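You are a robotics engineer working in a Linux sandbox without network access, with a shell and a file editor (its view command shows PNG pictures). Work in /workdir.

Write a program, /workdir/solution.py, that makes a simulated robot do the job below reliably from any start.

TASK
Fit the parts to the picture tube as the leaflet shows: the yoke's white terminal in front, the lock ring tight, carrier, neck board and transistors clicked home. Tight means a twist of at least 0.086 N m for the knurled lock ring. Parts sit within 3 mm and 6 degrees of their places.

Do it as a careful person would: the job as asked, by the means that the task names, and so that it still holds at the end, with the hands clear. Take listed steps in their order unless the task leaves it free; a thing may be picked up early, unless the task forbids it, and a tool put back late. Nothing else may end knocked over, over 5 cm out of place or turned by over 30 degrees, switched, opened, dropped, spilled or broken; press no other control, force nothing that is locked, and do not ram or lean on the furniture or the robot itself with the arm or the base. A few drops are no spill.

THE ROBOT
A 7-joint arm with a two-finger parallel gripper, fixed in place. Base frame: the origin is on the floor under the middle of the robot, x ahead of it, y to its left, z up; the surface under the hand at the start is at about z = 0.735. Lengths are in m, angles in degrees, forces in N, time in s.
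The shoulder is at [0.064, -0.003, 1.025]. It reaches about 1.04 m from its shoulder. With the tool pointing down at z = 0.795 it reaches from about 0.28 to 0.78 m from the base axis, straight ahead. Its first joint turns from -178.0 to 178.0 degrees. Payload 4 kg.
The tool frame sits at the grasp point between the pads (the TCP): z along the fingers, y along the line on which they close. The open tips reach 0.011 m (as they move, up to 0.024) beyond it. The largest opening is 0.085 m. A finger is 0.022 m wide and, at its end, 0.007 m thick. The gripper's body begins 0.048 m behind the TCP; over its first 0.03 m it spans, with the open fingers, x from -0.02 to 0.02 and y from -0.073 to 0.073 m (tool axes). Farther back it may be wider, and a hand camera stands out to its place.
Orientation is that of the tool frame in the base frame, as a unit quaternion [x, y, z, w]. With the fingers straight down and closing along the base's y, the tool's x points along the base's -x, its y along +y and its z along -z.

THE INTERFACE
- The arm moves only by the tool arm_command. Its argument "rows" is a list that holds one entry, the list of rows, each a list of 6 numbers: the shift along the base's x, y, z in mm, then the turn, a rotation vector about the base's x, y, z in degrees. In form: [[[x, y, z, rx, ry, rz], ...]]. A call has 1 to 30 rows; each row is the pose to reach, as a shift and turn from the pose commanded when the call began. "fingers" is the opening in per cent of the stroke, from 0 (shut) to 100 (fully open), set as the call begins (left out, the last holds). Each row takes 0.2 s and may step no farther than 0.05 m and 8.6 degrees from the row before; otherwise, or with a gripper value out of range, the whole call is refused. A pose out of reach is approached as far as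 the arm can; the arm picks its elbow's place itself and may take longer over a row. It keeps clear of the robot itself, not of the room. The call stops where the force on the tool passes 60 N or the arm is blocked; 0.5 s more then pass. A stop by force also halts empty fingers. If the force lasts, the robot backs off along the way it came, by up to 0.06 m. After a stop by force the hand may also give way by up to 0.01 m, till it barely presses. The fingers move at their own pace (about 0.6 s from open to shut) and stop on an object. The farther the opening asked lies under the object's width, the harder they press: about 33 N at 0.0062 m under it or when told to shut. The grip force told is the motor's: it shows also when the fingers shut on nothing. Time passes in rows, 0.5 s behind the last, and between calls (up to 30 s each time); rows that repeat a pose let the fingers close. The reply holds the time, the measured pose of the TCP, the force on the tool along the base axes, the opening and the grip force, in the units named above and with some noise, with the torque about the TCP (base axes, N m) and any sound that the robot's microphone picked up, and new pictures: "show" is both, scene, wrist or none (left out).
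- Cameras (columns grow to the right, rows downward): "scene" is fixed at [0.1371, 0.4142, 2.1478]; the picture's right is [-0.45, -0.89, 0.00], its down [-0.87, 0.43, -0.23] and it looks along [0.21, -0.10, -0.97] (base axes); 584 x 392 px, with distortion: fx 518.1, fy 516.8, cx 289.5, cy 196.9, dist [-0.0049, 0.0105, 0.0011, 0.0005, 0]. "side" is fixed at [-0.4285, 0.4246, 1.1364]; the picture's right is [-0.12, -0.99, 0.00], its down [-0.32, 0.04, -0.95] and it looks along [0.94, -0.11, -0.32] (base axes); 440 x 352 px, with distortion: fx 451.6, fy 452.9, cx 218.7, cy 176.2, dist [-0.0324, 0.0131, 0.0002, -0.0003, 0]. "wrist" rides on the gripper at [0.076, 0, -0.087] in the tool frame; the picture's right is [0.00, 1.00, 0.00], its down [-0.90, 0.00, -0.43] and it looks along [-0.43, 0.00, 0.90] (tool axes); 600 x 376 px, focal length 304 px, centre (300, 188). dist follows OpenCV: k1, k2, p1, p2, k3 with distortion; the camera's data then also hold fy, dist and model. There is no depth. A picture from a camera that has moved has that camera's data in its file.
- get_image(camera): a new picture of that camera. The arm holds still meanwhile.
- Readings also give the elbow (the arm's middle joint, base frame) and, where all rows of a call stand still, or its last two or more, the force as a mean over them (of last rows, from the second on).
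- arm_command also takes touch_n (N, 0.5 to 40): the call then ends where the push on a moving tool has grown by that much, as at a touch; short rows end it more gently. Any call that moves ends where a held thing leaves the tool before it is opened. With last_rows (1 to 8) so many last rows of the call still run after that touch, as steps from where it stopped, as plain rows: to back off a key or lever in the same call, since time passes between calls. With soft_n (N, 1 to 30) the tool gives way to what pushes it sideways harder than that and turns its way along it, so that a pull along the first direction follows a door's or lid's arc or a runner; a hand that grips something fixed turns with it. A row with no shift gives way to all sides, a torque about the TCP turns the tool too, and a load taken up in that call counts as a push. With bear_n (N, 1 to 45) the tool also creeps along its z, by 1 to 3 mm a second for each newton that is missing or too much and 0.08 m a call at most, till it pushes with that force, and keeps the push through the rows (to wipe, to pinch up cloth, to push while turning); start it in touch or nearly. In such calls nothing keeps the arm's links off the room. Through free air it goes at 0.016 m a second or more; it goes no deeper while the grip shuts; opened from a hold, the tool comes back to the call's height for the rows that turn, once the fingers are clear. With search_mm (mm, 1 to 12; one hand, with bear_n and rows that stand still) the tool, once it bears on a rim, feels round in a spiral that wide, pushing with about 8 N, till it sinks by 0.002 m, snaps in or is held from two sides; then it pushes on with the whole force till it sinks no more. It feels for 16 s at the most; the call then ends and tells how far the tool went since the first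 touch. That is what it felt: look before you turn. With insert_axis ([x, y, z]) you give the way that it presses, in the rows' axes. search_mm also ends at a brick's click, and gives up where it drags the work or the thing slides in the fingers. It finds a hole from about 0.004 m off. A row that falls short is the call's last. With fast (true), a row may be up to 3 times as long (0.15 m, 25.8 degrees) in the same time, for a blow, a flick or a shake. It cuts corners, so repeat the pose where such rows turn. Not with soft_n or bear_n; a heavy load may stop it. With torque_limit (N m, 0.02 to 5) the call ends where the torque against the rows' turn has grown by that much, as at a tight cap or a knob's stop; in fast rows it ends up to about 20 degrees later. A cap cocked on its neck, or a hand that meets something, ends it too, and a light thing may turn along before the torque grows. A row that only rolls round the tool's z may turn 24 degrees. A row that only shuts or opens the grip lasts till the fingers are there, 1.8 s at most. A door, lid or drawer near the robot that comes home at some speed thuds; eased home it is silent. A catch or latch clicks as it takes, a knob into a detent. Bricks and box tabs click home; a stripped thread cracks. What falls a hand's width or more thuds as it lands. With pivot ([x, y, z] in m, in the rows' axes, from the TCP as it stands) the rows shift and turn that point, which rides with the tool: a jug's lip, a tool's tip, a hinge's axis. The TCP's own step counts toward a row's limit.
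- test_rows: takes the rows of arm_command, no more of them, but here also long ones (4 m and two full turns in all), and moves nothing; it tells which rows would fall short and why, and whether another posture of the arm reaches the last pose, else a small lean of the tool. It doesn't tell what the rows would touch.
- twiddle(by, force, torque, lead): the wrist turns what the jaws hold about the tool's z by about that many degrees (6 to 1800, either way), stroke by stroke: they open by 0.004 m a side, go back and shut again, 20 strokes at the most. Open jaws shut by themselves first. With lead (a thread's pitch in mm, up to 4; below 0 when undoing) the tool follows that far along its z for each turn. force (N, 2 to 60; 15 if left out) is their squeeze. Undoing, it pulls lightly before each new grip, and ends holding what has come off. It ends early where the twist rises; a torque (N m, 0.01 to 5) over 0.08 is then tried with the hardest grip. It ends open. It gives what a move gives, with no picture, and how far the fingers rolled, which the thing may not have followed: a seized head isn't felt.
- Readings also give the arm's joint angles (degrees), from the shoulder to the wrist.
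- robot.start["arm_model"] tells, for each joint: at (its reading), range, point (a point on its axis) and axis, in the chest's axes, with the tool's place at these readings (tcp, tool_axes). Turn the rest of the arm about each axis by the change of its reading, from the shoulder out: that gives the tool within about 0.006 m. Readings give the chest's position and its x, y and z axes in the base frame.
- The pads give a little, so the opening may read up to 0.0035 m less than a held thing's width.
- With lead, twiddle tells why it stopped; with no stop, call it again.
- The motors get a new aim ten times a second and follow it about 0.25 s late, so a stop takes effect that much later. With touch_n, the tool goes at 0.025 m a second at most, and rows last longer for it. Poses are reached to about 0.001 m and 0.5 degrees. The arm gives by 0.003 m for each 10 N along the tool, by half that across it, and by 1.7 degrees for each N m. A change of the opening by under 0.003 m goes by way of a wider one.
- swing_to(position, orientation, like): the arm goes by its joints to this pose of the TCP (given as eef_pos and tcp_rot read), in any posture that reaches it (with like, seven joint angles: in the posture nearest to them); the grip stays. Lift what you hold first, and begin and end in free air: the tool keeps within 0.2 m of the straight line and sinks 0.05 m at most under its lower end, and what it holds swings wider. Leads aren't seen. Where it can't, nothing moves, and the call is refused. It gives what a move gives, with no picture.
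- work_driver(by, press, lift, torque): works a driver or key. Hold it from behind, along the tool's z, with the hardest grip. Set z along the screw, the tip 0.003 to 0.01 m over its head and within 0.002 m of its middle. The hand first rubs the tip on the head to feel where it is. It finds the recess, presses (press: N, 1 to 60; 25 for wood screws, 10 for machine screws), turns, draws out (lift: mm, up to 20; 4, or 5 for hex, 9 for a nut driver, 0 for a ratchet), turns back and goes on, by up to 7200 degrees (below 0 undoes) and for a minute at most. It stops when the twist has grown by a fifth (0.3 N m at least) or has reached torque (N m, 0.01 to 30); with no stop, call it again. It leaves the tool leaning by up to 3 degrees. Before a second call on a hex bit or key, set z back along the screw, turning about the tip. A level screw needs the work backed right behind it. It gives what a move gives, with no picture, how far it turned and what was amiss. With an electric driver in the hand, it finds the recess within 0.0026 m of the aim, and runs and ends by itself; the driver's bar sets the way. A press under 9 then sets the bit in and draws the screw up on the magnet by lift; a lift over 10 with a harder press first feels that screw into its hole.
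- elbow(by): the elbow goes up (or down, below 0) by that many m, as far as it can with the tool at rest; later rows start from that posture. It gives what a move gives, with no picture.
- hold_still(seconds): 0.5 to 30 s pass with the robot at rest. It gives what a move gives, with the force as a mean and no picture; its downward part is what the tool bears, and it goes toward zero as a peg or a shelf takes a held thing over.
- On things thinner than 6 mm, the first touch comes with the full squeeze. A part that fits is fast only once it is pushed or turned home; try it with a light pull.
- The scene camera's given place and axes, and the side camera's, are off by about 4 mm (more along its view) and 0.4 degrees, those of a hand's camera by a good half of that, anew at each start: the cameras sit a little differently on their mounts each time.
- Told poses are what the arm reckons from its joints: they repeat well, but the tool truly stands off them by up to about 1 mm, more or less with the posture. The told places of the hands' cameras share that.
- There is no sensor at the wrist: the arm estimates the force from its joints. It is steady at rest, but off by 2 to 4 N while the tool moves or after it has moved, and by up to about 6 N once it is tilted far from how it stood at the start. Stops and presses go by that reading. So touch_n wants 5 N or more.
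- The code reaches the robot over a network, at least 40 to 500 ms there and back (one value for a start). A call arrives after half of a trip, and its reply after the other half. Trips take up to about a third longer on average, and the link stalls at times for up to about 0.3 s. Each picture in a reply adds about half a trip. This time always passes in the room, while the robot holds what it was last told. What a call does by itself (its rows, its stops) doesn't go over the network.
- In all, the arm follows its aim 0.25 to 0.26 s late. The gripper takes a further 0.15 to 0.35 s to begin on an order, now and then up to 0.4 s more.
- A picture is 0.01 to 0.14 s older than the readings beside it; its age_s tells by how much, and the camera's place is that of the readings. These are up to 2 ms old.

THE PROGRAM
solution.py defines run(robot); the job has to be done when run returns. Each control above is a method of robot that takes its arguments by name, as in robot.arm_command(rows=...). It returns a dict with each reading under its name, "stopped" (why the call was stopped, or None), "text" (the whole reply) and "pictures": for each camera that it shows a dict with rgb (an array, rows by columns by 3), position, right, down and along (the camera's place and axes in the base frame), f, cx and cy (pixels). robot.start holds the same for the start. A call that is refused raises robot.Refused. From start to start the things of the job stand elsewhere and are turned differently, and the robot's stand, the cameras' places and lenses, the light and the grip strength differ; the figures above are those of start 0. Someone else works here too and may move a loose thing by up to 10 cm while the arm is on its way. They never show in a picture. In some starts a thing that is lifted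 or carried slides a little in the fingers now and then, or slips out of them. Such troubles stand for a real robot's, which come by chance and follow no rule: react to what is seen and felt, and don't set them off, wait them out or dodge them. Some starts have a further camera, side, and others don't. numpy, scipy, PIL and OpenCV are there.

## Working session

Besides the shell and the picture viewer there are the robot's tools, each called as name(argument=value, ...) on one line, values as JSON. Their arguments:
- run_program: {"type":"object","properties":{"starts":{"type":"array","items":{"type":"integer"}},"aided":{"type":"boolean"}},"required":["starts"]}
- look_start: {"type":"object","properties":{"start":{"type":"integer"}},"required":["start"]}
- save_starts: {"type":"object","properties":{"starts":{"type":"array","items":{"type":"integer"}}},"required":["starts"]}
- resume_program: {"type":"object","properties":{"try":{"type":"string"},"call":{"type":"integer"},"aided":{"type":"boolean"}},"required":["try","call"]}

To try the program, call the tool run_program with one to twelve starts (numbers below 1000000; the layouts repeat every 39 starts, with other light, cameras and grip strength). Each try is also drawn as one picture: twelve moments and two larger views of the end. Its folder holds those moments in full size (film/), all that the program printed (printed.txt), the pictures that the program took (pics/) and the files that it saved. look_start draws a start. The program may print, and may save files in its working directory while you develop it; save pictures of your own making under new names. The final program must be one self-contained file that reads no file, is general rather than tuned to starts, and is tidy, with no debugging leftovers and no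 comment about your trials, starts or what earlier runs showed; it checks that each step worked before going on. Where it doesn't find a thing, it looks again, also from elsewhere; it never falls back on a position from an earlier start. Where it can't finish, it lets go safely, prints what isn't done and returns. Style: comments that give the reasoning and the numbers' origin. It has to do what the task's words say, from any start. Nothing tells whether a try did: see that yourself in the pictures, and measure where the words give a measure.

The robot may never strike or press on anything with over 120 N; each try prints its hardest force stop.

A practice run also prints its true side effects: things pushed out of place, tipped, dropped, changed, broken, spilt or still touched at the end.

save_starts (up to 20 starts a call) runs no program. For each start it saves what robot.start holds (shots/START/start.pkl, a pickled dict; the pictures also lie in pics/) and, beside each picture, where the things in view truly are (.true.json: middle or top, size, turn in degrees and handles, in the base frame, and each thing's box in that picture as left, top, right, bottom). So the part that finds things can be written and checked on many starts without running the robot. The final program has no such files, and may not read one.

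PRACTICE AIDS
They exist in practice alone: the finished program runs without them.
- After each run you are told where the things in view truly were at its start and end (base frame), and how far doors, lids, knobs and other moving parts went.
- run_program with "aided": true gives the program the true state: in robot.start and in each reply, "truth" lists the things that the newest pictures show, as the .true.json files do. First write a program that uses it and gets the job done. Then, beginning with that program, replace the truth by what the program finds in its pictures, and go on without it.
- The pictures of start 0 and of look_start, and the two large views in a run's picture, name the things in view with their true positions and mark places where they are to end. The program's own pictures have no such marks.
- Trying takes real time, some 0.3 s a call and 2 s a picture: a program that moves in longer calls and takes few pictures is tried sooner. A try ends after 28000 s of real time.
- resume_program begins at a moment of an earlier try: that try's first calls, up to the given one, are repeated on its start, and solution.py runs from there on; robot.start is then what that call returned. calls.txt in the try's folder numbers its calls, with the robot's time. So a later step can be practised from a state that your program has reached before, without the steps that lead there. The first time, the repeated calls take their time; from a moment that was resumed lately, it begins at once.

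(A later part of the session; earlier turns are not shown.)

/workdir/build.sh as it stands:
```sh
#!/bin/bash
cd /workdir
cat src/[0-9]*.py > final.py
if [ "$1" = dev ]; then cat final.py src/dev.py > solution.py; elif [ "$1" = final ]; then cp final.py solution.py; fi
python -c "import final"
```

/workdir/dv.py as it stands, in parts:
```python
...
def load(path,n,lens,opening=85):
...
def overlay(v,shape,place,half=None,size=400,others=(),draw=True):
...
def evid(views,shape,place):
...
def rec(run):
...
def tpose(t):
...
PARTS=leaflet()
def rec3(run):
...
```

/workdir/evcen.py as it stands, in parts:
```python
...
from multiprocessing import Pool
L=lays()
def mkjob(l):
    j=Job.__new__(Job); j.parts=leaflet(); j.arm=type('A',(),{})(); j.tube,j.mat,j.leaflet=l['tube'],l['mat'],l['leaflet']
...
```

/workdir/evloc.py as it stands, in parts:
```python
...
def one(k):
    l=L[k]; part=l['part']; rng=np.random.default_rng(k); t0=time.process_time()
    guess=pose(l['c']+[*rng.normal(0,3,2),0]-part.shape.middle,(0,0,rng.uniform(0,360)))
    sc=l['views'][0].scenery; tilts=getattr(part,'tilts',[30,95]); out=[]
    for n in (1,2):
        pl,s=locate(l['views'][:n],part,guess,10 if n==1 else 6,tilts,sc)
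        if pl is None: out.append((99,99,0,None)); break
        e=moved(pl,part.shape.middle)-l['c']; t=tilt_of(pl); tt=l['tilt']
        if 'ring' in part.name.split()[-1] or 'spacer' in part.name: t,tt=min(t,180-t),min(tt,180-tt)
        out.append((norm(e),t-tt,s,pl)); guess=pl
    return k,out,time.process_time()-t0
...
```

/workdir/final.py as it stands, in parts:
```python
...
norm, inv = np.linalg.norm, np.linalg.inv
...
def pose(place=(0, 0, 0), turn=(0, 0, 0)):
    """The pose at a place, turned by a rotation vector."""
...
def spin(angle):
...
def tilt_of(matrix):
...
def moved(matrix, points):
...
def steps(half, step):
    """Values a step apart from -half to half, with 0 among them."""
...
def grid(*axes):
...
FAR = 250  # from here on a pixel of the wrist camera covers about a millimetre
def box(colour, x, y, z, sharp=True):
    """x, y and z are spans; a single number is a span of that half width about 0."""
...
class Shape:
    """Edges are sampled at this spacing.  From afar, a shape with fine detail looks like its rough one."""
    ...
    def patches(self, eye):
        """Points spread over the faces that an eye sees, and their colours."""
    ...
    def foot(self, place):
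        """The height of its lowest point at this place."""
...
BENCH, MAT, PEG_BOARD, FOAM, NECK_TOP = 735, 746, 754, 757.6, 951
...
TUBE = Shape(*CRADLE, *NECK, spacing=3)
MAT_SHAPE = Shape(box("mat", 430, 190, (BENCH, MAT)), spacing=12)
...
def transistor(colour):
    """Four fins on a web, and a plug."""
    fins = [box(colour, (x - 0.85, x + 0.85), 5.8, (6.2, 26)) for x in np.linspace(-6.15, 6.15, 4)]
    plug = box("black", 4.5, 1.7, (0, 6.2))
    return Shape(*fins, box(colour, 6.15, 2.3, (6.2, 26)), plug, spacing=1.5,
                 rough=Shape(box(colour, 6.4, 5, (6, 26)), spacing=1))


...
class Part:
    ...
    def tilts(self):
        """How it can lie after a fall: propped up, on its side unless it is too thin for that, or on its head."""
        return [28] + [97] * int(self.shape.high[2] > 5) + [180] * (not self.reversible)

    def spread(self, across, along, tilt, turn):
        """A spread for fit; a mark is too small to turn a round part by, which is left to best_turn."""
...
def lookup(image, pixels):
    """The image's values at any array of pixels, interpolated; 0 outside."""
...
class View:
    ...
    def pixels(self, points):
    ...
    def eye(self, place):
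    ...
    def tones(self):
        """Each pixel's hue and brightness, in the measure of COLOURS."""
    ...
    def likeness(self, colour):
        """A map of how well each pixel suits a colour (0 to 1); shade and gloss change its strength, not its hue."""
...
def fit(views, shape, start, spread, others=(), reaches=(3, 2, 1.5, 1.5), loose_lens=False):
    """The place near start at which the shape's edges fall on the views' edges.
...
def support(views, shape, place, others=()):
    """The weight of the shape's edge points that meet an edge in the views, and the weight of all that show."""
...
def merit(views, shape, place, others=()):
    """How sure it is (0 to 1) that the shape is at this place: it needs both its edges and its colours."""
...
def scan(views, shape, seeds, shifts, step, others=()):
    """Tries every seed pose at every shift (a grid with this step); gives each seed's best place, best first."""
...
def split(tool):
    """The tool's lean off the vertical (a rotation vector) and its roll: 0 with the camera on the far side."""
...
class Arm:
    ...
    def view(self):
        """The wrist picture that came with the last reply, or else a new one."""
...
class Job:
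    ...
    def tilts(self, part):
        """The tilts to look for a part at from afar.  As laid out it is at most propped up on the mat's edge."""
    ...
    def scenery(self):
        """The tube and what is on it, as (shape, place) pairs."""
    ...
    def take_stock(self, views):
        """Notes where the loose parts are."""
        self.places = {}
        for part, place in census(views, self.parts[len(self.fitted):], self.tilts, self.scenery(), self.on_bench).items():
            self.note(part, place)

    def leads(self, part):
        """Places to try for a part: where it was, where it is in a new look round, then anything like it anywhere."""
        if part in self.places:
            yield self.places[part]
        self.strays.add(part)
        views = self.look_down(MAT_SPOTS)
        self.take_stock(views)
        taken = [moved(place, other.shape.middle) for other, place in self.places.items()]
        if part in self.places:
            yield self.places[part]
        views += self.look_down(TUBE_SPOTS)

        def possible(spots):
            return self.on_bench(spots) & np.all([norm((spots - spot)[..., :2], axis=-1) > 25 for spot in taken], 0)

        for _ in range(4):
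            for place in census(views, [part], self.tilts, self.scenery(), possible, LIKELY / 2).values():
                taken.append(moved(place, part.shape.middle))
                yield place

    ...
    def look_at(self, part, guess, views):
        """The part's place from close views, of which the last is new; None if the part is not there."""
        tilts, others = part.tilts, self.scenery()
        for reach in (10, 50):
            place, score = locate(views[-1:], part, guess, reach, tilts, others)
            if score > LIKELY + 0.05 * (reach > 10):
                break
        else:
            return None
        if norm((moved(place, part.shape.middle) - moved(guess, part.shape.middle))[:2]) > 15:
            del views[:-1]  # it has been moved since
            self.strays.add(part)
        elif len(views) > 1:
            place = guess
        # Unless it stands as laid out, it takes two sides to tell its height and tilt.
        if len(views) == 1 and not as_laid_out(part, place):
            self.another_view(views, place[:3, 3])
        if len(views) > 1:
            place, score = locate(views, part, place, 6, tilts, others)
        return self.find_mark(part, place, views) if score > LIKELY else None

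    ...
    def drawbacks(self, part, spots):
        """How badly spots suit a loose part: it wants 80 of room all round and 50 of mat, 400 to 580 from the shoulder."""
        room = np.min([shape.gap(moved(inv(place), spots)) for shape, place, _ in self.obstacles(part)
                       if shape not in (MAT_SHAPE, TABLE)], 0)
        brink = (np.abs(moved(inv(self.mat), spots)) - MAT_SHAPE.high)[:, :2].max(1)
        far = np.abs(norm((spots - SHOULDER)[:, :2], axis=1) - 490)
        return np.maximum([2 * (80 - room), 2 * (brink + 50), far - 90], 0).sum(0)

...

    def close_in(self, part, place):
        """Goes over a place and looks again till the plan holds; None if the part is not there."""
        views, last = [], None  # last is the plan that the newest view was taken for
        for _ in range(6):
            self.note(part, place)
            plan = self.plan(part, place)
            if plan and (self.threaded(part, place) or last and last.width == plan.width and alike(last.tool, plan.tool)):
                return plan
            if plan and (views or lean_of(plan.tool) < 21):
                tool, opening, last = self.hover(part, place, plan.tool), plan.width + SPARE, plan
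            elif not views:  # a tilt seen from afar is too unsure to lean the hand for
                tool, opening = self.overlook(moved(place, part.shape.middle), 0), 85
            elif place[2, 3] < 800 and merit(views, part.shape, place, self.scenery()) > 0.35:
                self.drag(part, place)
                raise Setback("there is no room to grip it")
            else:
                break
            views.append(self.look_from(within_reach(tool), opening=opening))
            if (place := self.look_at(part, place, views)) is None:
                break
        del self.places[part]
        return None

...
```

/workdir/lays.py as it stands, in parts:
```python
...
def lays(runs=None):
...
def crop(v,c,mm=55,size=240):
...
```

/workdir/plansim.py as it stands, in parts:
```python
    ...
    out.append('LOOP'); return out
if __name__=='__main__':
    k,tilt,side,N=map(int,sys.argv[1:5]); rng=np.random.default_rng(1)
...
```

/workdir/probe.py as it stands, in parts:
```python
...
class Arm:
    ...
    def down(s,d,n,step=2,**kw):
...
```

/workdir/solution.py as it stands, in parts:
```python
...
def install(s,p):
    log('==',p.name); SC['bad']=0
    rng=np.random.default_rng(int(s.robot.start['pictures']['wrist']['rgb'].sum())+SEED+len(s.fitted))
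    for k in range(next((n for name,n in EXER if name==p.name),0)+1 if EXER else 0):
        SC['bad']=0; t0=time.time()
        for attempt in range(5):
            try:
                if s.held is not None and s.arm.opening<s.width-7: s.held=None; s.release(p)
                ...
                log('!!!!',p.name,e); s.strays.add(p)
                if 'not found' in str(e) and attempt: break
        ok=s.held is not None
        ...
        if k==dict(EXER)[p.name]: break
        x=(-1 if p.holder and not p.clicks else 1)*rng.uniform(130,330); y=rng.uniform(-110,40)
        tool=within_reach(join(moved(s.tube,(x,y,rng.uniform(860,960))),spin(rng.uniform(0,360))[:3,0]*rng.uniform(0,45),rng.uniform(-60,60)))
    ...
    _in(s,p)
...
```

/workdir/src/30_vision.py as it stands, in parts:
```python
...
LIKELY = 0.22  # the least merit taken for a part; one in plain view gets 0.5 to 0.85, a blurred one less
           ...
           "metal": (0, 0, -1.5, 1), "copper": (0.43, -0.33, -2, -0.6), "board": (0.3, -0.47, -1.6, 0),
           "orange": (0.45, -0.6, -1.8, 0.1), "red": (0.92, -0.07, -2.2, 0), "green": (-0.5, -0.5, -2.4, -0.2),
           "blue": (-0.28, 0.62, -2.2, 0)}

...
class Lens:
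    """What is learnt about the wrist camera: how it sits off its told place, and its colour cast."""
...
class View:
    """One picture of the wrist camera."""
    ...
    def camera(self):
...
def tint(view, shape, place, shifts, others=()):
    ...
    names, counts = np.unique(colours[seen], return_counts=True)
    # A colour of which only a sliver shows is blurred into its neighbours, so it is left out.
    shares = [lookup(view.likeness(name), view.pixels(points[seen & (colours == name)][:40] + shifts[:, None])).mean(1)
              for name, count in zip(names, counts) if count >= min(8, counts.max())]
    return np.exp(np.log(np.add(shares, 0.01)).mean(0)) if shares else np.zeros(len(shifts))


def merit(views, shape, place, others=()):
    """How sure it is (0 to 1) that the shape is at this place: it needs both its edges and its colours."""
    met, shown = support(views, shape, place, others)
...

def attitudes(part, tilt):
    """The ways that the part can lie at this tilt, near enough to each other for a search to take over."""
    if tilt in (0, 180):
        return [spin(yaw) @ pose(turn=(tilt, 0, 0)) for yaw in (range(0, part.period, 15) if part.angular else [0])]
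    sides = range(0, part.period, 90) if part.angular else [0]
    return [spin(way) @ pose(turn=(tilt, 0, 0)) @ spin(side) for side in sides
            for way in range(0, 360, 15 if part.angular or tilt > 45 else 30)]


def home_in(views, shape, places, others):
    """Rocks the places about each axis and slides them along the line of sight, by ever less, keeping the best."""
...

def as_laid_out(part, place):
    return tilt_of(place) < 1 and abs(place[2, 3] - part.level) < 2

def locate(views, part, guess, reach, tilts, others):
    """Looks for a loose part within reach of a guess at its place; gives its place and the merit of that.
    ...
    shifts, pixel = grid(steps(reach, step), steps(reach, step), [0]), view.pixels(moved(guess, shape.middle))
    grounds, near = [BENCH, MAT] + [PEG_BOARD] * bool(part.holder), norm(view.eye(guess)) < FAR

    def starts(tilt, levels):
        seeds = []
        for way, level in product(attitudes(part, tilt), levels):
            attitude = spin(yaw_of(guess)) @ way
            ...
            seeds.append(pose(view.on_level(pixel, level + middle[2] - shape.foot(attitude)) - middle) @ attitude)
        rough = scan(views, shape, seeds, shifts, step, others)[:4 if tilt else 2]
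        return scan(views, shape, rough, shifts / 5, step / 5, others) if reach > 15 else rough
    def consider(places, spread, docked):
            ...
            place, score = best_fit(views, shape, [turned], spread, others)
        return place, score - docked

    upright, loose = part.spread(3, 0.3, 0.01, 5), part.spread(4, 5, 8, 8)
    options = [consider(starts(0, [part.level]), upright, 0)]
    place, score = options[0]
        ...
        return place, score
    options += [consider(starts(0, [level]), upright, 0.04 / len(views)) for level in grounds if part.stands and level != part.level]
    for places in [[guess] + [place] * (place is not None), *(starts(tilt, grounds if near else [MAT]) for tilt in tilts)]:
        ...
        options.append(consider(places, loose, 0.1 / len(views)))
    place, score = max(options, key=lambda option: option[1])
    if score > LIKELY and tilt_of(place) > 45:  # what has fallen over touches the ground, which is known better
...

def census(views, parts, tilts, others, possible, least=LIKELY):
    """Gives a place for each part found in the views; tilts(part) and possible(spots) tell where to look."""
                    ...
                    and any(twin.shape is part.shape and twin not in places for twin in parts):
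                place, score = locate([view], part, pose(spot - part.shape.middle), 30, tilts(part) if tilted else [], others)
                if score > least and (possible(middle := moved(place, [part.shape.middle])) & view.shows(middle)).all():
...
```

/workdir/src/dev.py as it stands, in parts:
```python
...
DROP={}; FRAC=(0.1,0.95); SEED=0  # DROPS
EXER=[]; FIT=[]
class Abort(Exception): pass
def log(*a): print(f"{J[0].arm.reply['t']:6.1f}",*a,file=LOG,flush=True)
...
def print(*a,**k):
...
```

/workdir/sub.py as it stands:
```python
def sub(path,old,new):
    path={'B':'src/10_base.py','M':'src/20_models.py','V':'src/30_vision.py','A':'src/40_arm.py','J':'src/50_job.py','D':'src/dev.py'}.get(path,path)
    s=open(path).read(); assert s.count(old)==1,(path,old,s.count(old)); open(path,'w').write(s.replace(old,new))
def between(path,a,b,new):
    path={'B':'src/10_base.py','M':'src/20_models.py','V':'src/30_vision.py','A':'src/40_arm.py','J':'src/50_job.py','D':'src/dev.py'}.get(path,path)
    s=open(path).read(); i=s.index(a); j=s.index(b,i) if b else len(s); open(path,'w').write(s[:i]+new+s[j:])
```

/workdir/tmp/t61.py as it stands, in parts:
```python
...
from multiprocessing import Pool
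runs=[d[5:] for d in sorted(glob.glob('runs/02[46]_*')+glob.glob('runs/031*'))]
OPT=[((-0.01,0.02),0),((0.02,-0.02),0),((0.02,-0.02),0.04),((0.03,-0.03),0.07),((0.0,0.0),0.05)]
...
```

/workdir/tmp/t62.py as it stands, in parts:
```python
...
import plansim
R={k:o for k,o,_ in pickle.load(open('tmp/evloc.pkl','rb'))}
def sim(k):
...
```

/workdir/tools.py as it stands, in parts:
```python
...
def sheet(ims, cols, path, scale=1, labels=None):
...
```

```bash
cd /workdir; ./lx.sh 033_start119 | awk '/== red tr/{s=1} s' | head -70; cat > tmp/t63.py <<'E'
from dv import *
from lays import crop
import sys
ims=[];lab=[]
for a in sys.argv[1:]:
    run,ks=a.split(':'); R=pickle.load(open(f'runs/{run}/rec.pkl','rb')); fix=R[2]@inv(tpose(R[0][0]))
    for k in map(int,ks.split(',')):
        r=R[3][k]; L=Lens(); L.offset,L.mat_colour=r[5],r[6]; v=View(r[1],r[2],r[3],L); pl=r[7]['place']
        T=[t for t in r[4] if 'transistor' in t['name'] and t['tilt']>20] or r[4]
        c=moved(fix,np.array(T[0]['centre'])*1000); ims.append(crop(v,c,35,300)); lab.append(f'{k} d{norm(v.camera[:3,3]-c):.0f}'); print(k,moved(inv(R[2]),c),T[0]['yaw'],T[0]['tilt'])
sheet(ims,6,'tmp/o.png',labels=lab)
E
./py tmp/t63.py 033_start118:73,74,75,83,84,85
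```

```text
1032 == red transistor
1032 plan c6 w12 lean 0 roll -49  y180 t0 0s
1038 locate#68 1 10 [365 -31 752. ] y-179 t0 0.59 ERR[-0 0 0. ] y0 T 0
1051 fetched w 12 J [18 57 28 63 -25 65 -36]
1060 > heard: thud
1061 DROPPED at [188 -98 917] y11 t135
1079 stock: missing [] 13s
1079 plan c15 w14 lean 0 roll -38  y-90 t0 0s
1100 locate#72 1 10 [223 -192 752] y-50 t84 0.38 T 90
1111 locate#73 2 6 [224 -192 752] y-34 t87 0.44 T 90
1111 plan None 1s
1134 > STOP row 22: touch w 0 F [0.1, -1.1, 2] at [220 -179 783]
1139 dragged [185 -202 752] y-34 t87
1139 !!!! red transistor there is no room to grip it
1139 plan c49 w12 lean 43 roll -131  y-0 t45 0s
1141 locate#74 1 10 [207 -197 754] y120 t103 0.26 T 90
1150 locate#75 2 6 [207 -198. 752] y79 t96 0.35 T 90
1150 plan INDIRECT c214 w12 lean 23 roll 51  y0 t120 1s
1162 locate#76 1 10 [208 -197 748] y-162 t90 0.45 T 90
1162 locate#76 3 6 [208 -197 752. ] y-163 t90 0.51 T 90
1162 plan INDIRECT c103 w14 lean 45 roll -130  y90 t45 1s
1188 locate#77 1 10 [208 -197 743] y-163 t94 0.45 T 90
1188 locate#77 4 6 [208 -197 752] y-163 t90 0.49 T 90
1216 fetched w 13 J [60 80 73 77 -32 90 -110]
1233 in_hand#78 True change [-2. 0 7] y-0 t3 T 89
1242 release w 13 at [151 -140 -203] y45 t90 F [-0.4, 0.3, 1]
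1246 set down [129 -146 751] y45 t90
1246 !!!! red transistor it needs a new grip
1246 plan c63 w14 lean 45 roll -108  y-90 t45 0s
1259 locate#79 1 10 [130 -149 747] y46 t84 0.48 T 90
1269 locate#80 2 6 [130 -147 751] y46 t85 0 T 90
1269 plan c51 w14 lean 48 roll -106  y-90 t37 0s
1281 locate#81 1 10 [129 -146 750] y44 t78 0.25 T 90
1281 locate#81 3 6 [130 -147 751] y44 t88 0.39 T 90
1281 plan c52 w14 lean 43 roll -108  y-90 t45 0s
1308 fetched w 13 J [-9 45 7 120 -66 53 -17]
1308 #### RESULT red transistor True attempts 3 181s
1318 in_hand#82 True change [0 -0 0] y0 t0 T 2
1323 > heard: snap
1323 release w 13 at [0 0 -0] y-179 t0 F [-2.2, 0.3, 7]
1331 inspect#83 True y-0 t0 ERR[0 0 -0] y-0 T 0
1331 == green transistor
1331 plan c6 w12 lean 0 roll 133  y-0 t0 0s
1341 locate#84 1 10 [365 -103 752. ] y-178 t0 0.58 ERR[-0 0 -0. ] y0 T 0
1355 fetched w 12 J [-4 49 -9 78 9 54 128]
1367 > heard: thud
1368 DROPPED at [276 -12 926] y48 t165
1387 stock: missing [] 14s
1387 plan c47 w14 lean 43 roll 77  y-90 t45 0s
1406 locate#88 1 10 [275 -7 751] y48 t86 0 T 90
1416 locate#89 2 6 [276. -7 751] y47 t89 0.41 T 90
1416 plan c63 w14 lean 45 roll -99  y-90 t45 0s
1435 locate#90 1 10 [275 -6 750] y47 t77 0.26 T 90
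1435 locate#90 3 6 [276. -7 751] y47 t88 0 T 90
1435 plan c51 w14 lean 43 roll -99  y-90 t45 0s
1464 fetched w 13 J [-2 60 14 75 -58 73 -45]
1464 #### RESULT green transistor True attempts 1 74s
1474 in_hand#91 True change [0 -0 0] y1 t0 T 2
1480 > STOP row 10: touch w 13 F [-0.7, 2.1, 2] at [-0. -27 991]
1493 > the tool went since the first touch: [-0.0004, -0.0025, -0.0075]
1493 > heard: snap
1493 > STOP row 3: it sank and bears again, or is held from two sides; w 13 F [1.1, 0.6, 3] at [1 -29 984]
1494 release w 13 at [0 -0 -0] y-176 t2 F [-1.2, 0.2, 8]
1502 inspect#92 True y2 t0 T 3
1504 end; real 1158
73 [285.67  -9.9  752.  ] 17.0 90
74 [285.67  -9.9  752.  ] 17.0 90
75 [285.67  -9.9  752.  ] 17.0 90
83 [231.93 -60.81 753.  ] -40.0 90
84 [231.93 -60.81 753.  ] -40.0 90
85 [231.93 -60.81 753.  ] -40.0 90
```

View /workdir/tmp/o.png

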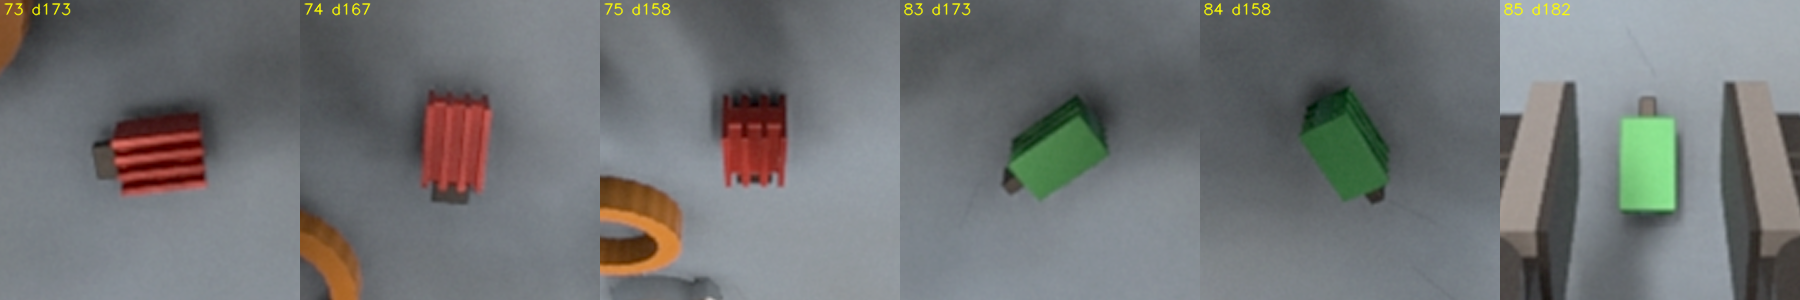

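```bash
cd /workdir; cat > tmp/t64.py <<'E'
from dv import *
import final
def load(run,ks):
    R=pickle.load(open(f'runs/{run}/rec.pkl','rb')); fix=R[2]@inv(tpose(R[0][0])); out=[]
    for k in ks:
        r=R[3][k]; L=Lens(); L.offset,L.mat_colour=r[5],r[6]; v=View(r[1],r[2],r[3],L); v.truth=r[4]; v.fix=fix; v.mat=R[1]; out.append(v)
    return out
def truefit(V,part):
    t=[t for t in V[0].truth if all(w in t['name'] for w in part.name.split())][0]; c=moved(V[0].fix,np.array(t['centre'])*1000); c[2]=MAT+6.4
    seeds=[pose(c)@spin(w)@pose(turn=(90,0,0))@spin(s)@pose(-part.shape.middle) for w in range(0,360,8) for s in (0,90)]
    P=[fit(V,part.shape,p,[2,2,2,3,3,3]) for p in scan(V,part.shape,seeds,grid(steps(3,1),steps(3,1),[0]),1)[:6]]
    return max(P,key=lambda p:np.divide(*np.add(support(V,part.shape,p),(0,10))))
if __name__=='__main__':
  ims=[]
  for run,ks,n in (('033_start118',(83,84,85),14),('033_start118',(73,74,75),13),('033_start119',(88,89,90),14),('033_start119',(79,80,81),13)):
    V=load(run,ks); part=PARTS[n]; p=truefit(V,part); print(run,tilt_of(p),part.shape.foot(p))
    for v in V:
        pts,col=part.shape.patches(v.eye(p)); s=support([v],part.shape,p); o=f'  edge {s[0]/(s[1]+10):.2f} merit {merit([v],part.shape,p):.2f}'
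        for c in set(col):
            px=v.pixels(moved(p,pts[col==c])); o+=f' | {c} n{len(px)} like {lookup(v.likeness(c),px).mean():.2f} tone {np.median(lookup(v.tones.astype(np.float32),px),0)}'
        print(o); ims.append(overlay(v,part.shape,p,size=300))
  sheet(ims,6,'tmp/o.png')
E
./py tmp/t64.py
```

```text
033_start118 89.02173681973822 746.1860445134315
  edge 0.43 merit 0.29 | green n412 like 0.67 tone [-0.72 -0.53 -0.77] | black n43 like 0.20 tone [-0.13 -0.03 -0.97]
  edge 0.46 merit 0.24 | green n441 like 0.44 tone [-0.82 -0.53 -1.05] | black n15 like 0.18 tone [-0.12  0.02 -1.31]
  edge 0.42 merit 0.11 | green n402 like 0.46 tone [-0.68 -0.46 -0.02] | black n29 like 0.01 tone [-0.07  0.09 -0.37]
033_start118 90.98347799400538 745.8173102652929
  edge 0.51 merit 0.51 | black n73 like 0.51 tone [ 0.01  0.03 -0.87] | red n384 like 0.86 tone [ 0.96 -0.01 -1.32]
  edge 0.50 merit 0.37 | black n54 like 0.20 tone [ 0.06  0.07 -0.98] | red n407 like 0.90 tone [ 0.94  0.   -0.8 ]
  edge 0.34 merit 0.13 | black n19 like 0.02 tone [ 0.33  0.1  -0.78] | red n439 like 0.91 tone [ 1.1  -0.05 -1.05]
033_start119 89.57999972219785 745.2444590472119
  edge 0.53 merit 0.46 | green n374 like 0.45 tone [-0.82 -0.54 -1.31] | black n84 like 0.52 tone [-0.03 -0.   -0.86]
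  edge 0.45 merit 0.40 | green n381 like 0.51 tone [-0.85 -0.58 -1.19] | black n87 like 0.53 tone [-0.04 -0.04 -1.49]
  edge 0.41 merit 0.09 | green n445 like 0.53 tone [-0.79 -0.52 -0.81] | black n13 like 0.00 tone [-0.26 -0.03 -0.47]
033_start119 91.5733680958385 745.8976624017233
  edge 0.53 merit 0.53 | black n86 like 0.53 tone [ 0.03  0.01 -1.42] | red n373 like 0.85 tone [ 1.   -0.   -1.47]
  edge 0.52 merit 0.52 | black n59 like 0.42 tone [ 0.03  0.04 -1.01] | red n398 like 0.91 tone [ 0.94 -0.02 -1.19]
  edge 0.33 merit 0.09 | black n10 like 0.00 tone [ 0.06  0.14 -0.09] | red n447 like 0.86 tone [ 1.04 -0.02 -0.83]
```

View /workdir/tmp/o.png

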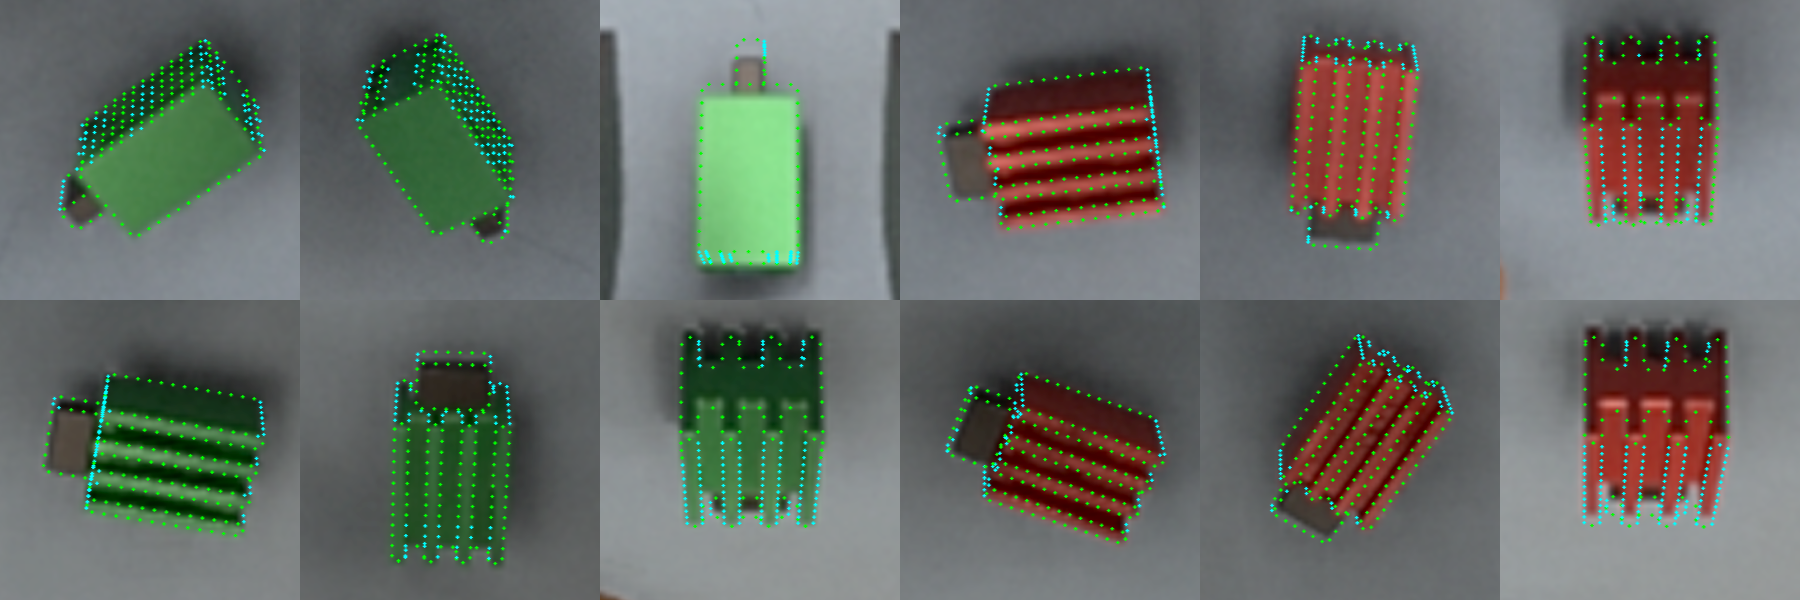

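```bash
cd /workdir; cat > tmp/t65.py <<'E'
from t64 import *
from lays import lays
S=[]
for run,ks,n in (('033_start118',(83,84,85),14),('033_start118',(73,74,75),13),('033_start119',(88,89,90),14),('033_start119',(79,80,81),13)):
    V=load(run,ks); S.append((V,PARTS[n],truefit(V,PARTS[n])))
R={k:o for k,o,_ in pickle.load(open('tmp/evloc.pkl','rb'))}
for k,l in enumerate(lays()):
    if 'transistor' in l['name'] and l['tilt']==90 and R[k][-1][0]<3: S.append((l['views'],l['part'],R[k][-1][3]))
def mk(colour,z0=0,z1=6.2,px=4.5,py=1.7,top=26,fy=5.8,fx=6.15,ft=0.85,web=2.3):
    fins = [box(colour, (x - ft, x + ft), fy, (z1, top)) for x in np.linspace(-fx, fx, 4)]
    return Shape(*fins, box(colour, fx, web, (z1, top)), box("black", px, py, (z0, z1)), spacing=1.5)
prm=dict(z0=0,z1=6.2,px=4.5,py=1.7,top=26,fy=5.8,fx=6.15,ft=0.85,web=2.3)
P=[s[2] for s in S]
for r in (2,1,0.5):
    for k in prm:
        if k=='top': continue
        c=prm[k]+np.linspace(-r,r,9)*(0.4 if k=='ft' else 1)
        e=[np.mean([evid(V,mk('red',**{**prm,k:x}),p) for (V,_,_),p in zip(S,P)]) for x in c]; prm[k]=round(float(c[np.argmax(e)]),2)
    P=[fit(V,mk('red',**prm),p,[2,2,2,3,3,3]) for (V,_,_),p in zip(S,P)]; print(prm,max(e))
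sh=mk('red',**prm)
for (V,part,_),p in zip(S,P):
    o=part.name[:5]
    for v in V[:2]:
        pts,col=sh.patches(v.eye(p))
        for c in ('red','black'):
            if (col==c).sum()>25: o+=f' {c[0]}{np.median(lookup(v.tones.astype(np.float32),v.pixels(moved(p,pts[col==c]))),0)}'
    print(o)
E
./py -c "
import sys; sys.path.insert(0,'tmp'); exec(open('tmp/t65.py').read())"; cat > tmp/t66.py <<'E'
from dv import *
for d in sorted(glob.glob('runs/02[46]_*')):
    V=rec3(d[5:]); o=d[5:]
    for n in (14,15,13):
        vs=[v for v in V if v.n==n and v.tag=='close_in' and v.place is not None]
        if vs:
            v=vs[-1]; p,s=locate([v],v.part,v.place,10,[],v.scenery); pts,col=v.part.shape.patches(v.eye(p))
            o+=f" {v.part.name[:3]} {np.median(lookup(v.tones.astype(np.float32),v.pixels(moved(p,pts[col!='black']))),0)}"
    print(o)
E
./py tmp/t66.py
```

```text
{'z0': 0.5, 'z1': 6.2, 'px': 4.5, 'py': 1.7, 'top': 26, 'fy': 5.8, 'fx': 6.15, 'ft': 0.65, 'web': 4.3} 0.9657287399428686
{'z0': 0.75, 'z1': 6.2, 'px': 4.25, 'py': 1.7, 'top': 26, 'fy': 5.8, 'fx': 6.15, 'ft': 0.65, 'web': 5.3} 1.004695790634578
{'z0': 0.75, 'z1': 6.2, 'px': 4.25, 'py': 1.7, 'top': 26, 'fy': 5.8, 'fx': 6.28, 'ft': 0.6, 'web': 5.8} 1.0548422875624186
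green r[-0.72 -0.53 -0.77] b[-0.19 -0.09 -0.99] r[-0.82 -0.53 -1.05]
red t r[ 0.96 -0.01 -1.29] b[ 0.02  0.01 -0.88] r[ 0.94  0.   -0.81] b[ 0.08  0.07 -1.  ]
green r[-0.81 -0.54 -1.35] b[-0.02 -0.01 -0.88] r[-0.85 -0.58 -1.2 ] b[-0.01 -0.05 -1.5 ]
red t r[ 0.99 -0.   -1.48] b[ 0.03  0.01 -1.44] r[ 0.94 -0.01 -1.19] b[ 0.06  0.02 -1.04]
red t r[ 0.95 -0.02 -0.84] b[ 0.1   0.03 -0.88] r[ 1.02 -0.03 -1.09] b[ 0.09  0.01 -1.18]
red t r[ 0.97 -0.04 -0.83] b[ 0.04  0.01 -1.26] r[ 1.08 -0.03 -1.17] b[ 0.07 -0.02 -1.56]
green r[-0.71 -0.52 -1.01] b[-0.06  0.01 -1.14] r[-0.86 -0.57 -1.23] b[-0.04 -0.02 -1.36]
red t r[ 0.96 -0.06 -0.57] b[ 0.    0.05 -0.97] r[ 1.09 -0.08 -0.78] b[ 0.19 -0.02 -1.2 ]
red t r[ 0.94 -0.05 -0.76] b[ 0.07  0.05 -0.91] r[ 1.1  -0.02 -1.27] b[ 0.04  0.01 -1.27]
red t r[ 0.99 -0.05 -0.78] b[ 0.02  0.06 -1.57] r[ 1.07 -0.05 -0.82]
green r[-0.75 -0.53 -0.54] b[-0.06  0.01 -1.43] r[-0.89 -0.58 -0.84] b[-0.15 -0.02 -1.49]
red t r[ 0.98 -0.07 -0.77] b[ 0.2   0.03 -0.96] r[ 1.05 -0.07 -0.84] b[ 0.06  0.05 -1.32]
green r[-0.87 -0.61 -1.19] b[ 0.06 -0.1  -1.56] r[-0.91 -0.66 -1.43] b[ 0.05 -0.32 -1.86]
green r[-0.73 -0.55 -0.61] b[-0.02 -0.02 -1.3 ] r[-0.8  -0.58 -0.92] b[-0.05  0.04 -1.77]
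024_start43 gre [-0.69 -0.48 -1.12] blu [-0.26  0.74 -1.03] red [ 0.91 -0.   -1.08]
024_start45 gre [-0.72 -0.54 -1.09] blu [-0.29  0.69 -0.66] red [ 1.04 -0.   -1.49]
024_start49
024_start58 gre [-0.68 -0.51 -1.23] blu [-0.22  0.63 -0.94] red [ 0.92 -0.02 -1.12]
024_start62 gre [-0.62 -0.47 -0.97] blu [-0.22  0.64 -0.8 ] red [ 0.9  -0.01 -0.97]
024_start67 gre [-0.71 -0.51 -1.09] blu [-0.24  0.66 -1.12] red [ 0.93 -0.   -1.23]
024_start74 gre [-0.71 -0.52 -1.18] blu [-0.21  0.64 -0.98] red [ 0.98  0.01 -1.21]
024_start75 gre [-0.65 -0.52 -1.19] blu [-0.26  0.66 -1.03] red [ 1.   -0.03 -1.22]
026_start45 gre [-0.72 -0.54 -1.18] blu [-0.21  0.64 -1.22] red [ 1.05 -0.01 -1.5 ]
026_start49 gre [-0.74 -0.53 -1.15] blu [-0.22  0.65 -1.16] red [ 0.97 -0.01 -1.3 ]
026_start84 gre [-0.71 -0.53 -1.15] blu [-0.26  0.72 -1.07] red [ 1.02 -0.02 -1.32]
026_start88 gre [-0.61 -0.49 -1.12] blu [-0.25  0.72 -0.99] red [ 1.04 -0.   -1.3 ]
026_start90 gre [-0.69 -0.5  -1.17] blu [-0.24  0.64 -1.05] red [ 0.93  0.01 -1.06]
026_start95
```

```bash
cd /workdir; cat > tmp/e.py <<'E'
from sub import *
sub('V','"green": (-0.5, -0.5, -2.4, -0.2),\n           "blue": (-0.28, 0.62, -2.2, 0)}','"green": (-0.66, -0.52, -2.4, 0.1),\n           "blue": (-0.26, 0.65, -2.2, 0.1), "plug": (0.04, 0, -2.2, -0.3)}')
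sub('V','"red": (0.92, -0.07, -2.2, 0)','"red": (0.95, -0.04, -2.2, 0.1)')
sub('M','plug = box("black", 4.5, 1.7, (0, 6.2))','plug = box("plug", 4.4, 1.7, (0.7, 6.2))')
between('V','    # A colour of which only a sliver','def merit','''    shares = [lookup(view.likeness(name), view.pixels(points[seen & (colours == name)][:40] + shifts[:, None])).mean(1)
              for name in names]
    # Every colour has to be there, but one that covers little is blurred into its neighbours and counts less.
    return np.exp(np.average(np.log(np.add(shares, 0.01)), 0, counts ** 0.6)) if shares else np.zeros(len(shifts))


''')
sub('V','def locate(views, part, guess, reach, tilts, others):','def locate(views, part, guess, reach, tilts, others, mat):')
sub('V','''    grounds, near = [BENCH, MAT] + [PEG_BOARD] * bool(part.holder), norm(view.eye(guess)) < FAR
''','''    near, astride = norm(view.eye(guess)) < FAR, brink(mat, guess[:3, 3]) > -reach - shape.size
    grounds = [BENCH] * int(astride) + [MAT] + [PEG_BOARD] * bool(part.holder)
''')
sub('V','''        return place, score - docked
''','''        sunk = grounds[0] - shape.foot(place) if score else 0  # one view can have it 4 too deep
        return place, score - docked - 0.03 * max(sunk - 4, 0)
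''')
sub('V','def as_laid_out(','''def brink(mat, spots):
    """How far outside the mat's edge the spots are."""
    return (np.abs(moved(inv(mat), spots)) - MAT_SHAPE.high)[..., :2].max(-1)


def as_laid_out(''')
sub('V','def census(views, parts, tilts, others, possible, least=LIKELY):','def census(views, parts, tilts, others, mat, possible, least=LIKELY):')
sub('V','tilts(part) if tilted else [], others)','tilts(part) if tilted else [], others, mat)')
sub('J','self.tilts, self.scenery(), self.on_bench)','self.tilts, self.scenery(), self.mat, self.on_bench)')
sub('J','self.scenery(), possible, LIKELY / 2)','self.scenery(), self.mat, possible, LIKELY / 2)')
sub('J','guess, reach, tilts, others)','guess, reach, tilts, others, self.mat)')
sub('J','place, 6, tilts, others)','place, 6, tilts, others, self.mat)')
sub('J','''        brink = (np.abs(moved(inv(self.mat), spots)) - MAT_SHAPE.high)[:, :2].max(1)
''','')
sub('J','2 * (brink + 50)','2 * (brink(self.mat, spots) + 50)')
sub('evloc.py','tilts,sc)',"tilts,sc,l['mat'])")
sub('lays.py','    return out\n','''    if not runs:
      for run,ks,n in (('033_start118',(83,84),14),('033_start118',(73,74),13),('033_start119',(88,89),14),('033_start119',(79,80),13),('033_start119',(72,73),13),('033_start119',(74,75),13)):
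        R=pickle.load(open(f'runs/{run}/rec.pkl','rb')); fix=R[2]@inv(tpose(R[0][0])); V=[]
        for k in ks:
            r=R[3][k]; Ln=Lens(); Ln.offset,Ln.mat_colour=r[5],r[6]; v=View(r[1],r[2],r[3],Ln); v.scenery=[(TUBE,R[2])]; V.append(v)
        t=[t for t in r[4] if all(w in t['name'] for w in PARTS[n].name.split())][0]; c=moved(fix,np.array(t['centre'])*1000)
        out.append(dict(run=run,name=t['name'],part=PARTS[n],c=c,rel=moved(inv(R[2]),c),tilt=t['tilt'],views=V,mat=R[1],tube=R[2]))
    return out
''')
sub('evcen.py',"L=lays()\n","L=[l for l in lays() if 'over' in l]\n")
E
./py tmp/e.py; ./build.sh dev; time ./py evloc.py transistor; ./py evloc.py board yoke carrier | grep -v " ok "
```

```text
6 BAD 0 red gun transistor t 90 3.8 11 m0.33 | 4.4 3 m0.32 7.1s
7 ok  0 green gun transistor t 15 1.8 -0 m0.48 | 1.1 -0 m0.50 7.0s
18 ok  11 red gun transistor t 180 5.6 -0 m0.33 | 0.4 -0 m0.41 7.1s
19 ok  11 green gun transistor t 116 4.3 -1 m0.39 | 0.3 0 m0.46 6.9s
28 ok  13 red gun transistor t 90 5.6 -8 m0.32 | 2.1 -1 m0.49 7.3s
29 ok  13 green gun transistor t 90 1.0 -0 m0.45 | 0.9 1 m0.54 7.3s
37 ok  2 red gun transistor t 90 5.3 -60 m0.26 | 1.0 1 m0.35 6.9s
38 BAD 2 green gun transistor t 90 21.1 -73 m0.08 | 23.7 -48 m0.13 6.9s
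46 ok  20 red gun transistor t 90 1.2 1 m0.39 | 1.2 -1 m0.53 6.9s
55 ok  27 red gun transistor t 90 0.3 -2 m0.50 | 0.2 -0 m0.54 6.8s
56 ok  27 green gun transistor t 90 1.0 -0 m0.38 | 1.1 0 m0.50 7.5s
63 ok  5 red gun transistor t 90 0.8 -1 m0.39 | 0.8 -1 m0.51 7.2s
64 ok  5 green gun transistor t 90 4.6 -11 m0.53 | 1.6 -1 m0.50 8.9s
70 ok  8 red gun transistor t 180 3.4 -0 m0.37 | 0.3 -1 m0.45 6.9s
71 ok  8 green gun transistor t 90 0.8 1 m0.39 | 0.2 0 m0.49 7.0s
72 ok  118 green gun transistor t 90 1.0 -1 m0.38 | 0.6 -0 m0.44 7.1s
73 ok  118 red gun transistor t 90 1.2 1 m0.49 | 1.1 1 m0.54 7.4s
74 ok  119 green gun transistor t 90 2.1 -1 m0.50 | 1.7 0 m0.50 7.4s
75 ok  119 red gun transistor t 90 1.0 -2 m0.49 | 1.4 -2 m0.54 7.6s
76 ok  119 red gun transistor t 90 2.6 2 m0.50 | 1.9 -1 m0.51 7.4s
77 BAD 119 red gun transistor t 90 3.2 6 m0.26 | 1.3 9 m0.35 7.1s
18 of 21 mean merit 0.458 time 7.2
8 BAD 11 yoke clamp t 180 0.5 -180 m0.62 | 0.5 -180 m0.58 3.0s
18 of 19 mean merit 0.657 time 4.8
real	1m27.806s
user	2m31.705s
sys	0m1.138s
```

```bash
cd /workdir; cat > tmp/t67.py <<'E'
from lays import *
import sys
L=lays(); R={k:o for k,o,_ in pickle.load(open('tmp/evloc.pkl','rb'))}
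from final import locate
ims=[]
for k in map(int,sys.argv[1:]):
    l=L[k]; part=l['part']; g=pose(l['c']-part.shape.middle)
    p,s=locate(l['views'][:1],part,g,10,part.tilts,l['views'][0].scenery,l['mat']); p,s=locate(l['views'],part,p,6,part.tilts,l['views'][0].scenery,l['mat'])
    for v in l['views']: ims+=[crop(v,l['c'],45,300),overlay(v,part.shape,p,size=300)]
sheet(ims,4,'tmp/o.png')
E
./py tmp/t67.py 6 38 77
```

```text
(no output)
```

View /workdir/tmp/o.png

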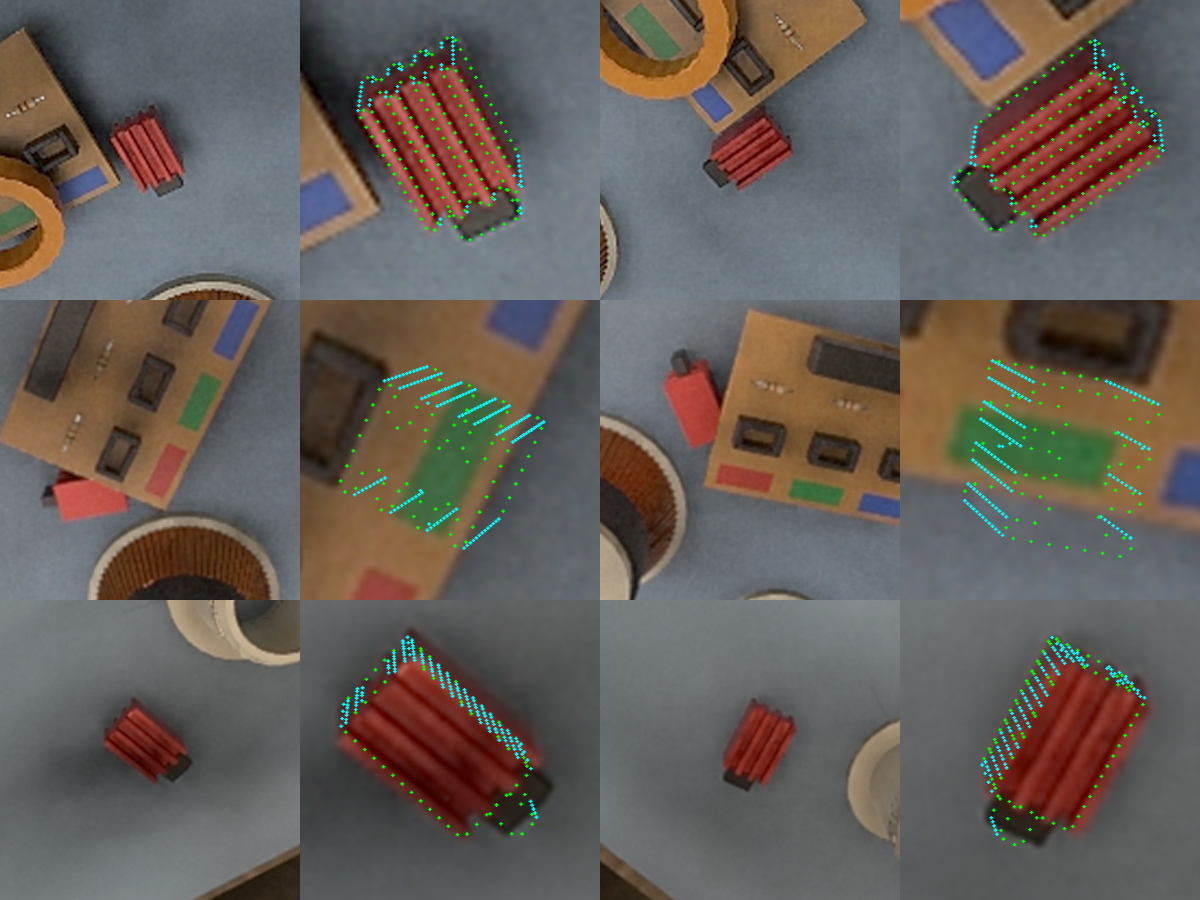

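```bash
cd /workdir; cat > tmp/e.py <<'E'
from sub import *
between('V','def attitudes','def home_in','''def attitudes(part, tilt):
    """The ways that the part can lie at this tilt, near enough for a search to take over; a list for each face down."""
    if tilt in (0, 180):
        return [[spin(yaw) @ pose(turn=(tilt, 0, 0)) for yaw in (range(0, part.period, 15) if part.angular else [0])]]
    return [[spin(way) @ pose(turn=(tilt, 0, 0)) @ spin(side) for way in range(0, 360, 15 if part.angular or tilt > 45 else 30)]
            for side in (range(0, part.period, 90) if part.angular else [0])]


''')
sub('V','''    def starts(tilt, levels):
        seeds = []
        for way, level in product(attitudes(part, tilt), levels):''','''    def starts(ways, levels, count):
        seeds = []
        for way, level in product(ways, levels):''')
sub('V','others)[:4 if tilt else 2]','others)[:count]')
sub('V','''    upright, loose = part.spread(3, 0.3, 0.01, 5), part.spread(4, 5, 8, 8)
    options = [consider(starts(0, [part.level]), upright, 0)]''','''    def upright(level):
        return consider(starts(*attitudes(part, 0), [level], 2), part.spread(3, 0.3, 0.01, 5), 0.04 / len(views) * (level != part.level))

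    options = [upright(part.level)]''')
between('V','    options += [consider(starts(0, [level])','    place, score = max(options','''    options += [upright(level) for level in grounds if part.stands and level != part.level]
    fallen = [starts(ways, grounds if near else [MAT], 3) for tilt in tilts for ways in attitudes(part, tilt)]
    for places in [[guess] + [place] * (place is not None), *fallen]:
        if near:
            places = places[:1] + home_in(views, shape, places, others)
        options.append(consider(places, part.spread(4, 5, 8, 8), 0.1 / len(views)))
''')
sub('M','return [28] + [97] * int(self.shape.high[2] > 5)','return [28] + [90 if self.angular else 97] * int(self.shape.high[2] > 5)')
E
./py tmp/e.py; ./build.sh dev; time ./py evloc.py; ./py -c "
import pickle,numpy as np
from lays import lays
L=lays(); R=pickle.load(open('tmp/evloc.pkl','rb'))
print([(k,[round(x[0],1) for x in o],round(float(o[-1][2]),2)) for k,o,_ in R if 'transistor' in L[k]['name']])" | sed 's/np.float64//g'
```

```text
8 BAD 11 yoke clamp t 180 0.5 -180 m0.62 | 0.5 -180 m0.58 2.6s
11 BAD 11 white spacer ring t 90 16.9 -46 m0.27 | 10.4 -40 m0.17 1.7s
19 BAD 11 green gun transistor t 116 10.4 -38 m0.19 | 2.5 -12 m0.37 8.3s
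38 BAD 2 green gun transistor t 90 21.1 -73 m0.08 | 23.7 -48 m0.13 8.5s
74 of 78 mean merit 0.596 time 4.9
[(6, [(1.9), (2.1)], 0.52), (7, [(1.8), (1.1)], 0.5), (18, [(5.6), (0.4)], 0.41), (19, [(10.4), (2.5)], 0.37), (28, [(3.7), (1.9)], 0.49), (29, [(0.9), (0.8)], 0.54), (37, [(5.3), (0.8)], 0.37), (38, [(21.1), (23.7)], 0.13), (46, [(0.7), (1.2)], 0.52), (55, [(0.4), (0.2)], 0.55), (56, [(3.8), (1.1)], 0.5), (63, [(0.7), (0.8)], 0.51), (64, [(2.9), (1.6)], 0.5), (70, [(3.4), (0.3)], 0.45), (71, [(0.2), (0.2)], 0.49), (72, [(0.8), (0.6)], 0.44), (73, [(1.3), (1.1)], 0.54), (74, [(2.3), (1.7)], 0.5), (75, [(1.0), (1.4)], 0.54), (76, [(2.6), (1.9)], 0.51), (77, [(1.1), (1.2)], 0.52)]
real	3m34.924s
user	6m19.499s
sys	0m3.066s
```

```bash
cd /workdir; cat > tmp/e.py <<'E'
from sub import *
sub('D',"y=rng.uniform(-110,40)","y=rng.uniform(-60,50)")
sub('D',"*rng.uniform(130,330)","*rng.uniform(115,250)")
sub('D',"if attempt in","if attempt in") if 0 else None
sub('D',"for attempt in range(5):","for attempt in range(6):")
sub('D',"if 'not found' in str(e) and attempt: break","if 'not found' in str(e): break")
E
./py tmp/e.py; ./build.sh dev; sed -i "s/^EXER=\[\]; FIT=\[\]/EXER=[('clamp',2),('black magnet ring',3),('white spacer',2),('blue magnet ring',3),('lock ring',1),('blue transistor',2)]; FIT=[]/" solution.py; grep -n "^EXER" solution.py; python -c "import solution"
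```

```text
1670:EXER=[('clamp',2),('black magnet ring',3),('white spacer',2),('blue magnet ring',3),('lock ring',1),('blue transistor',2)]; FIT=[]
```

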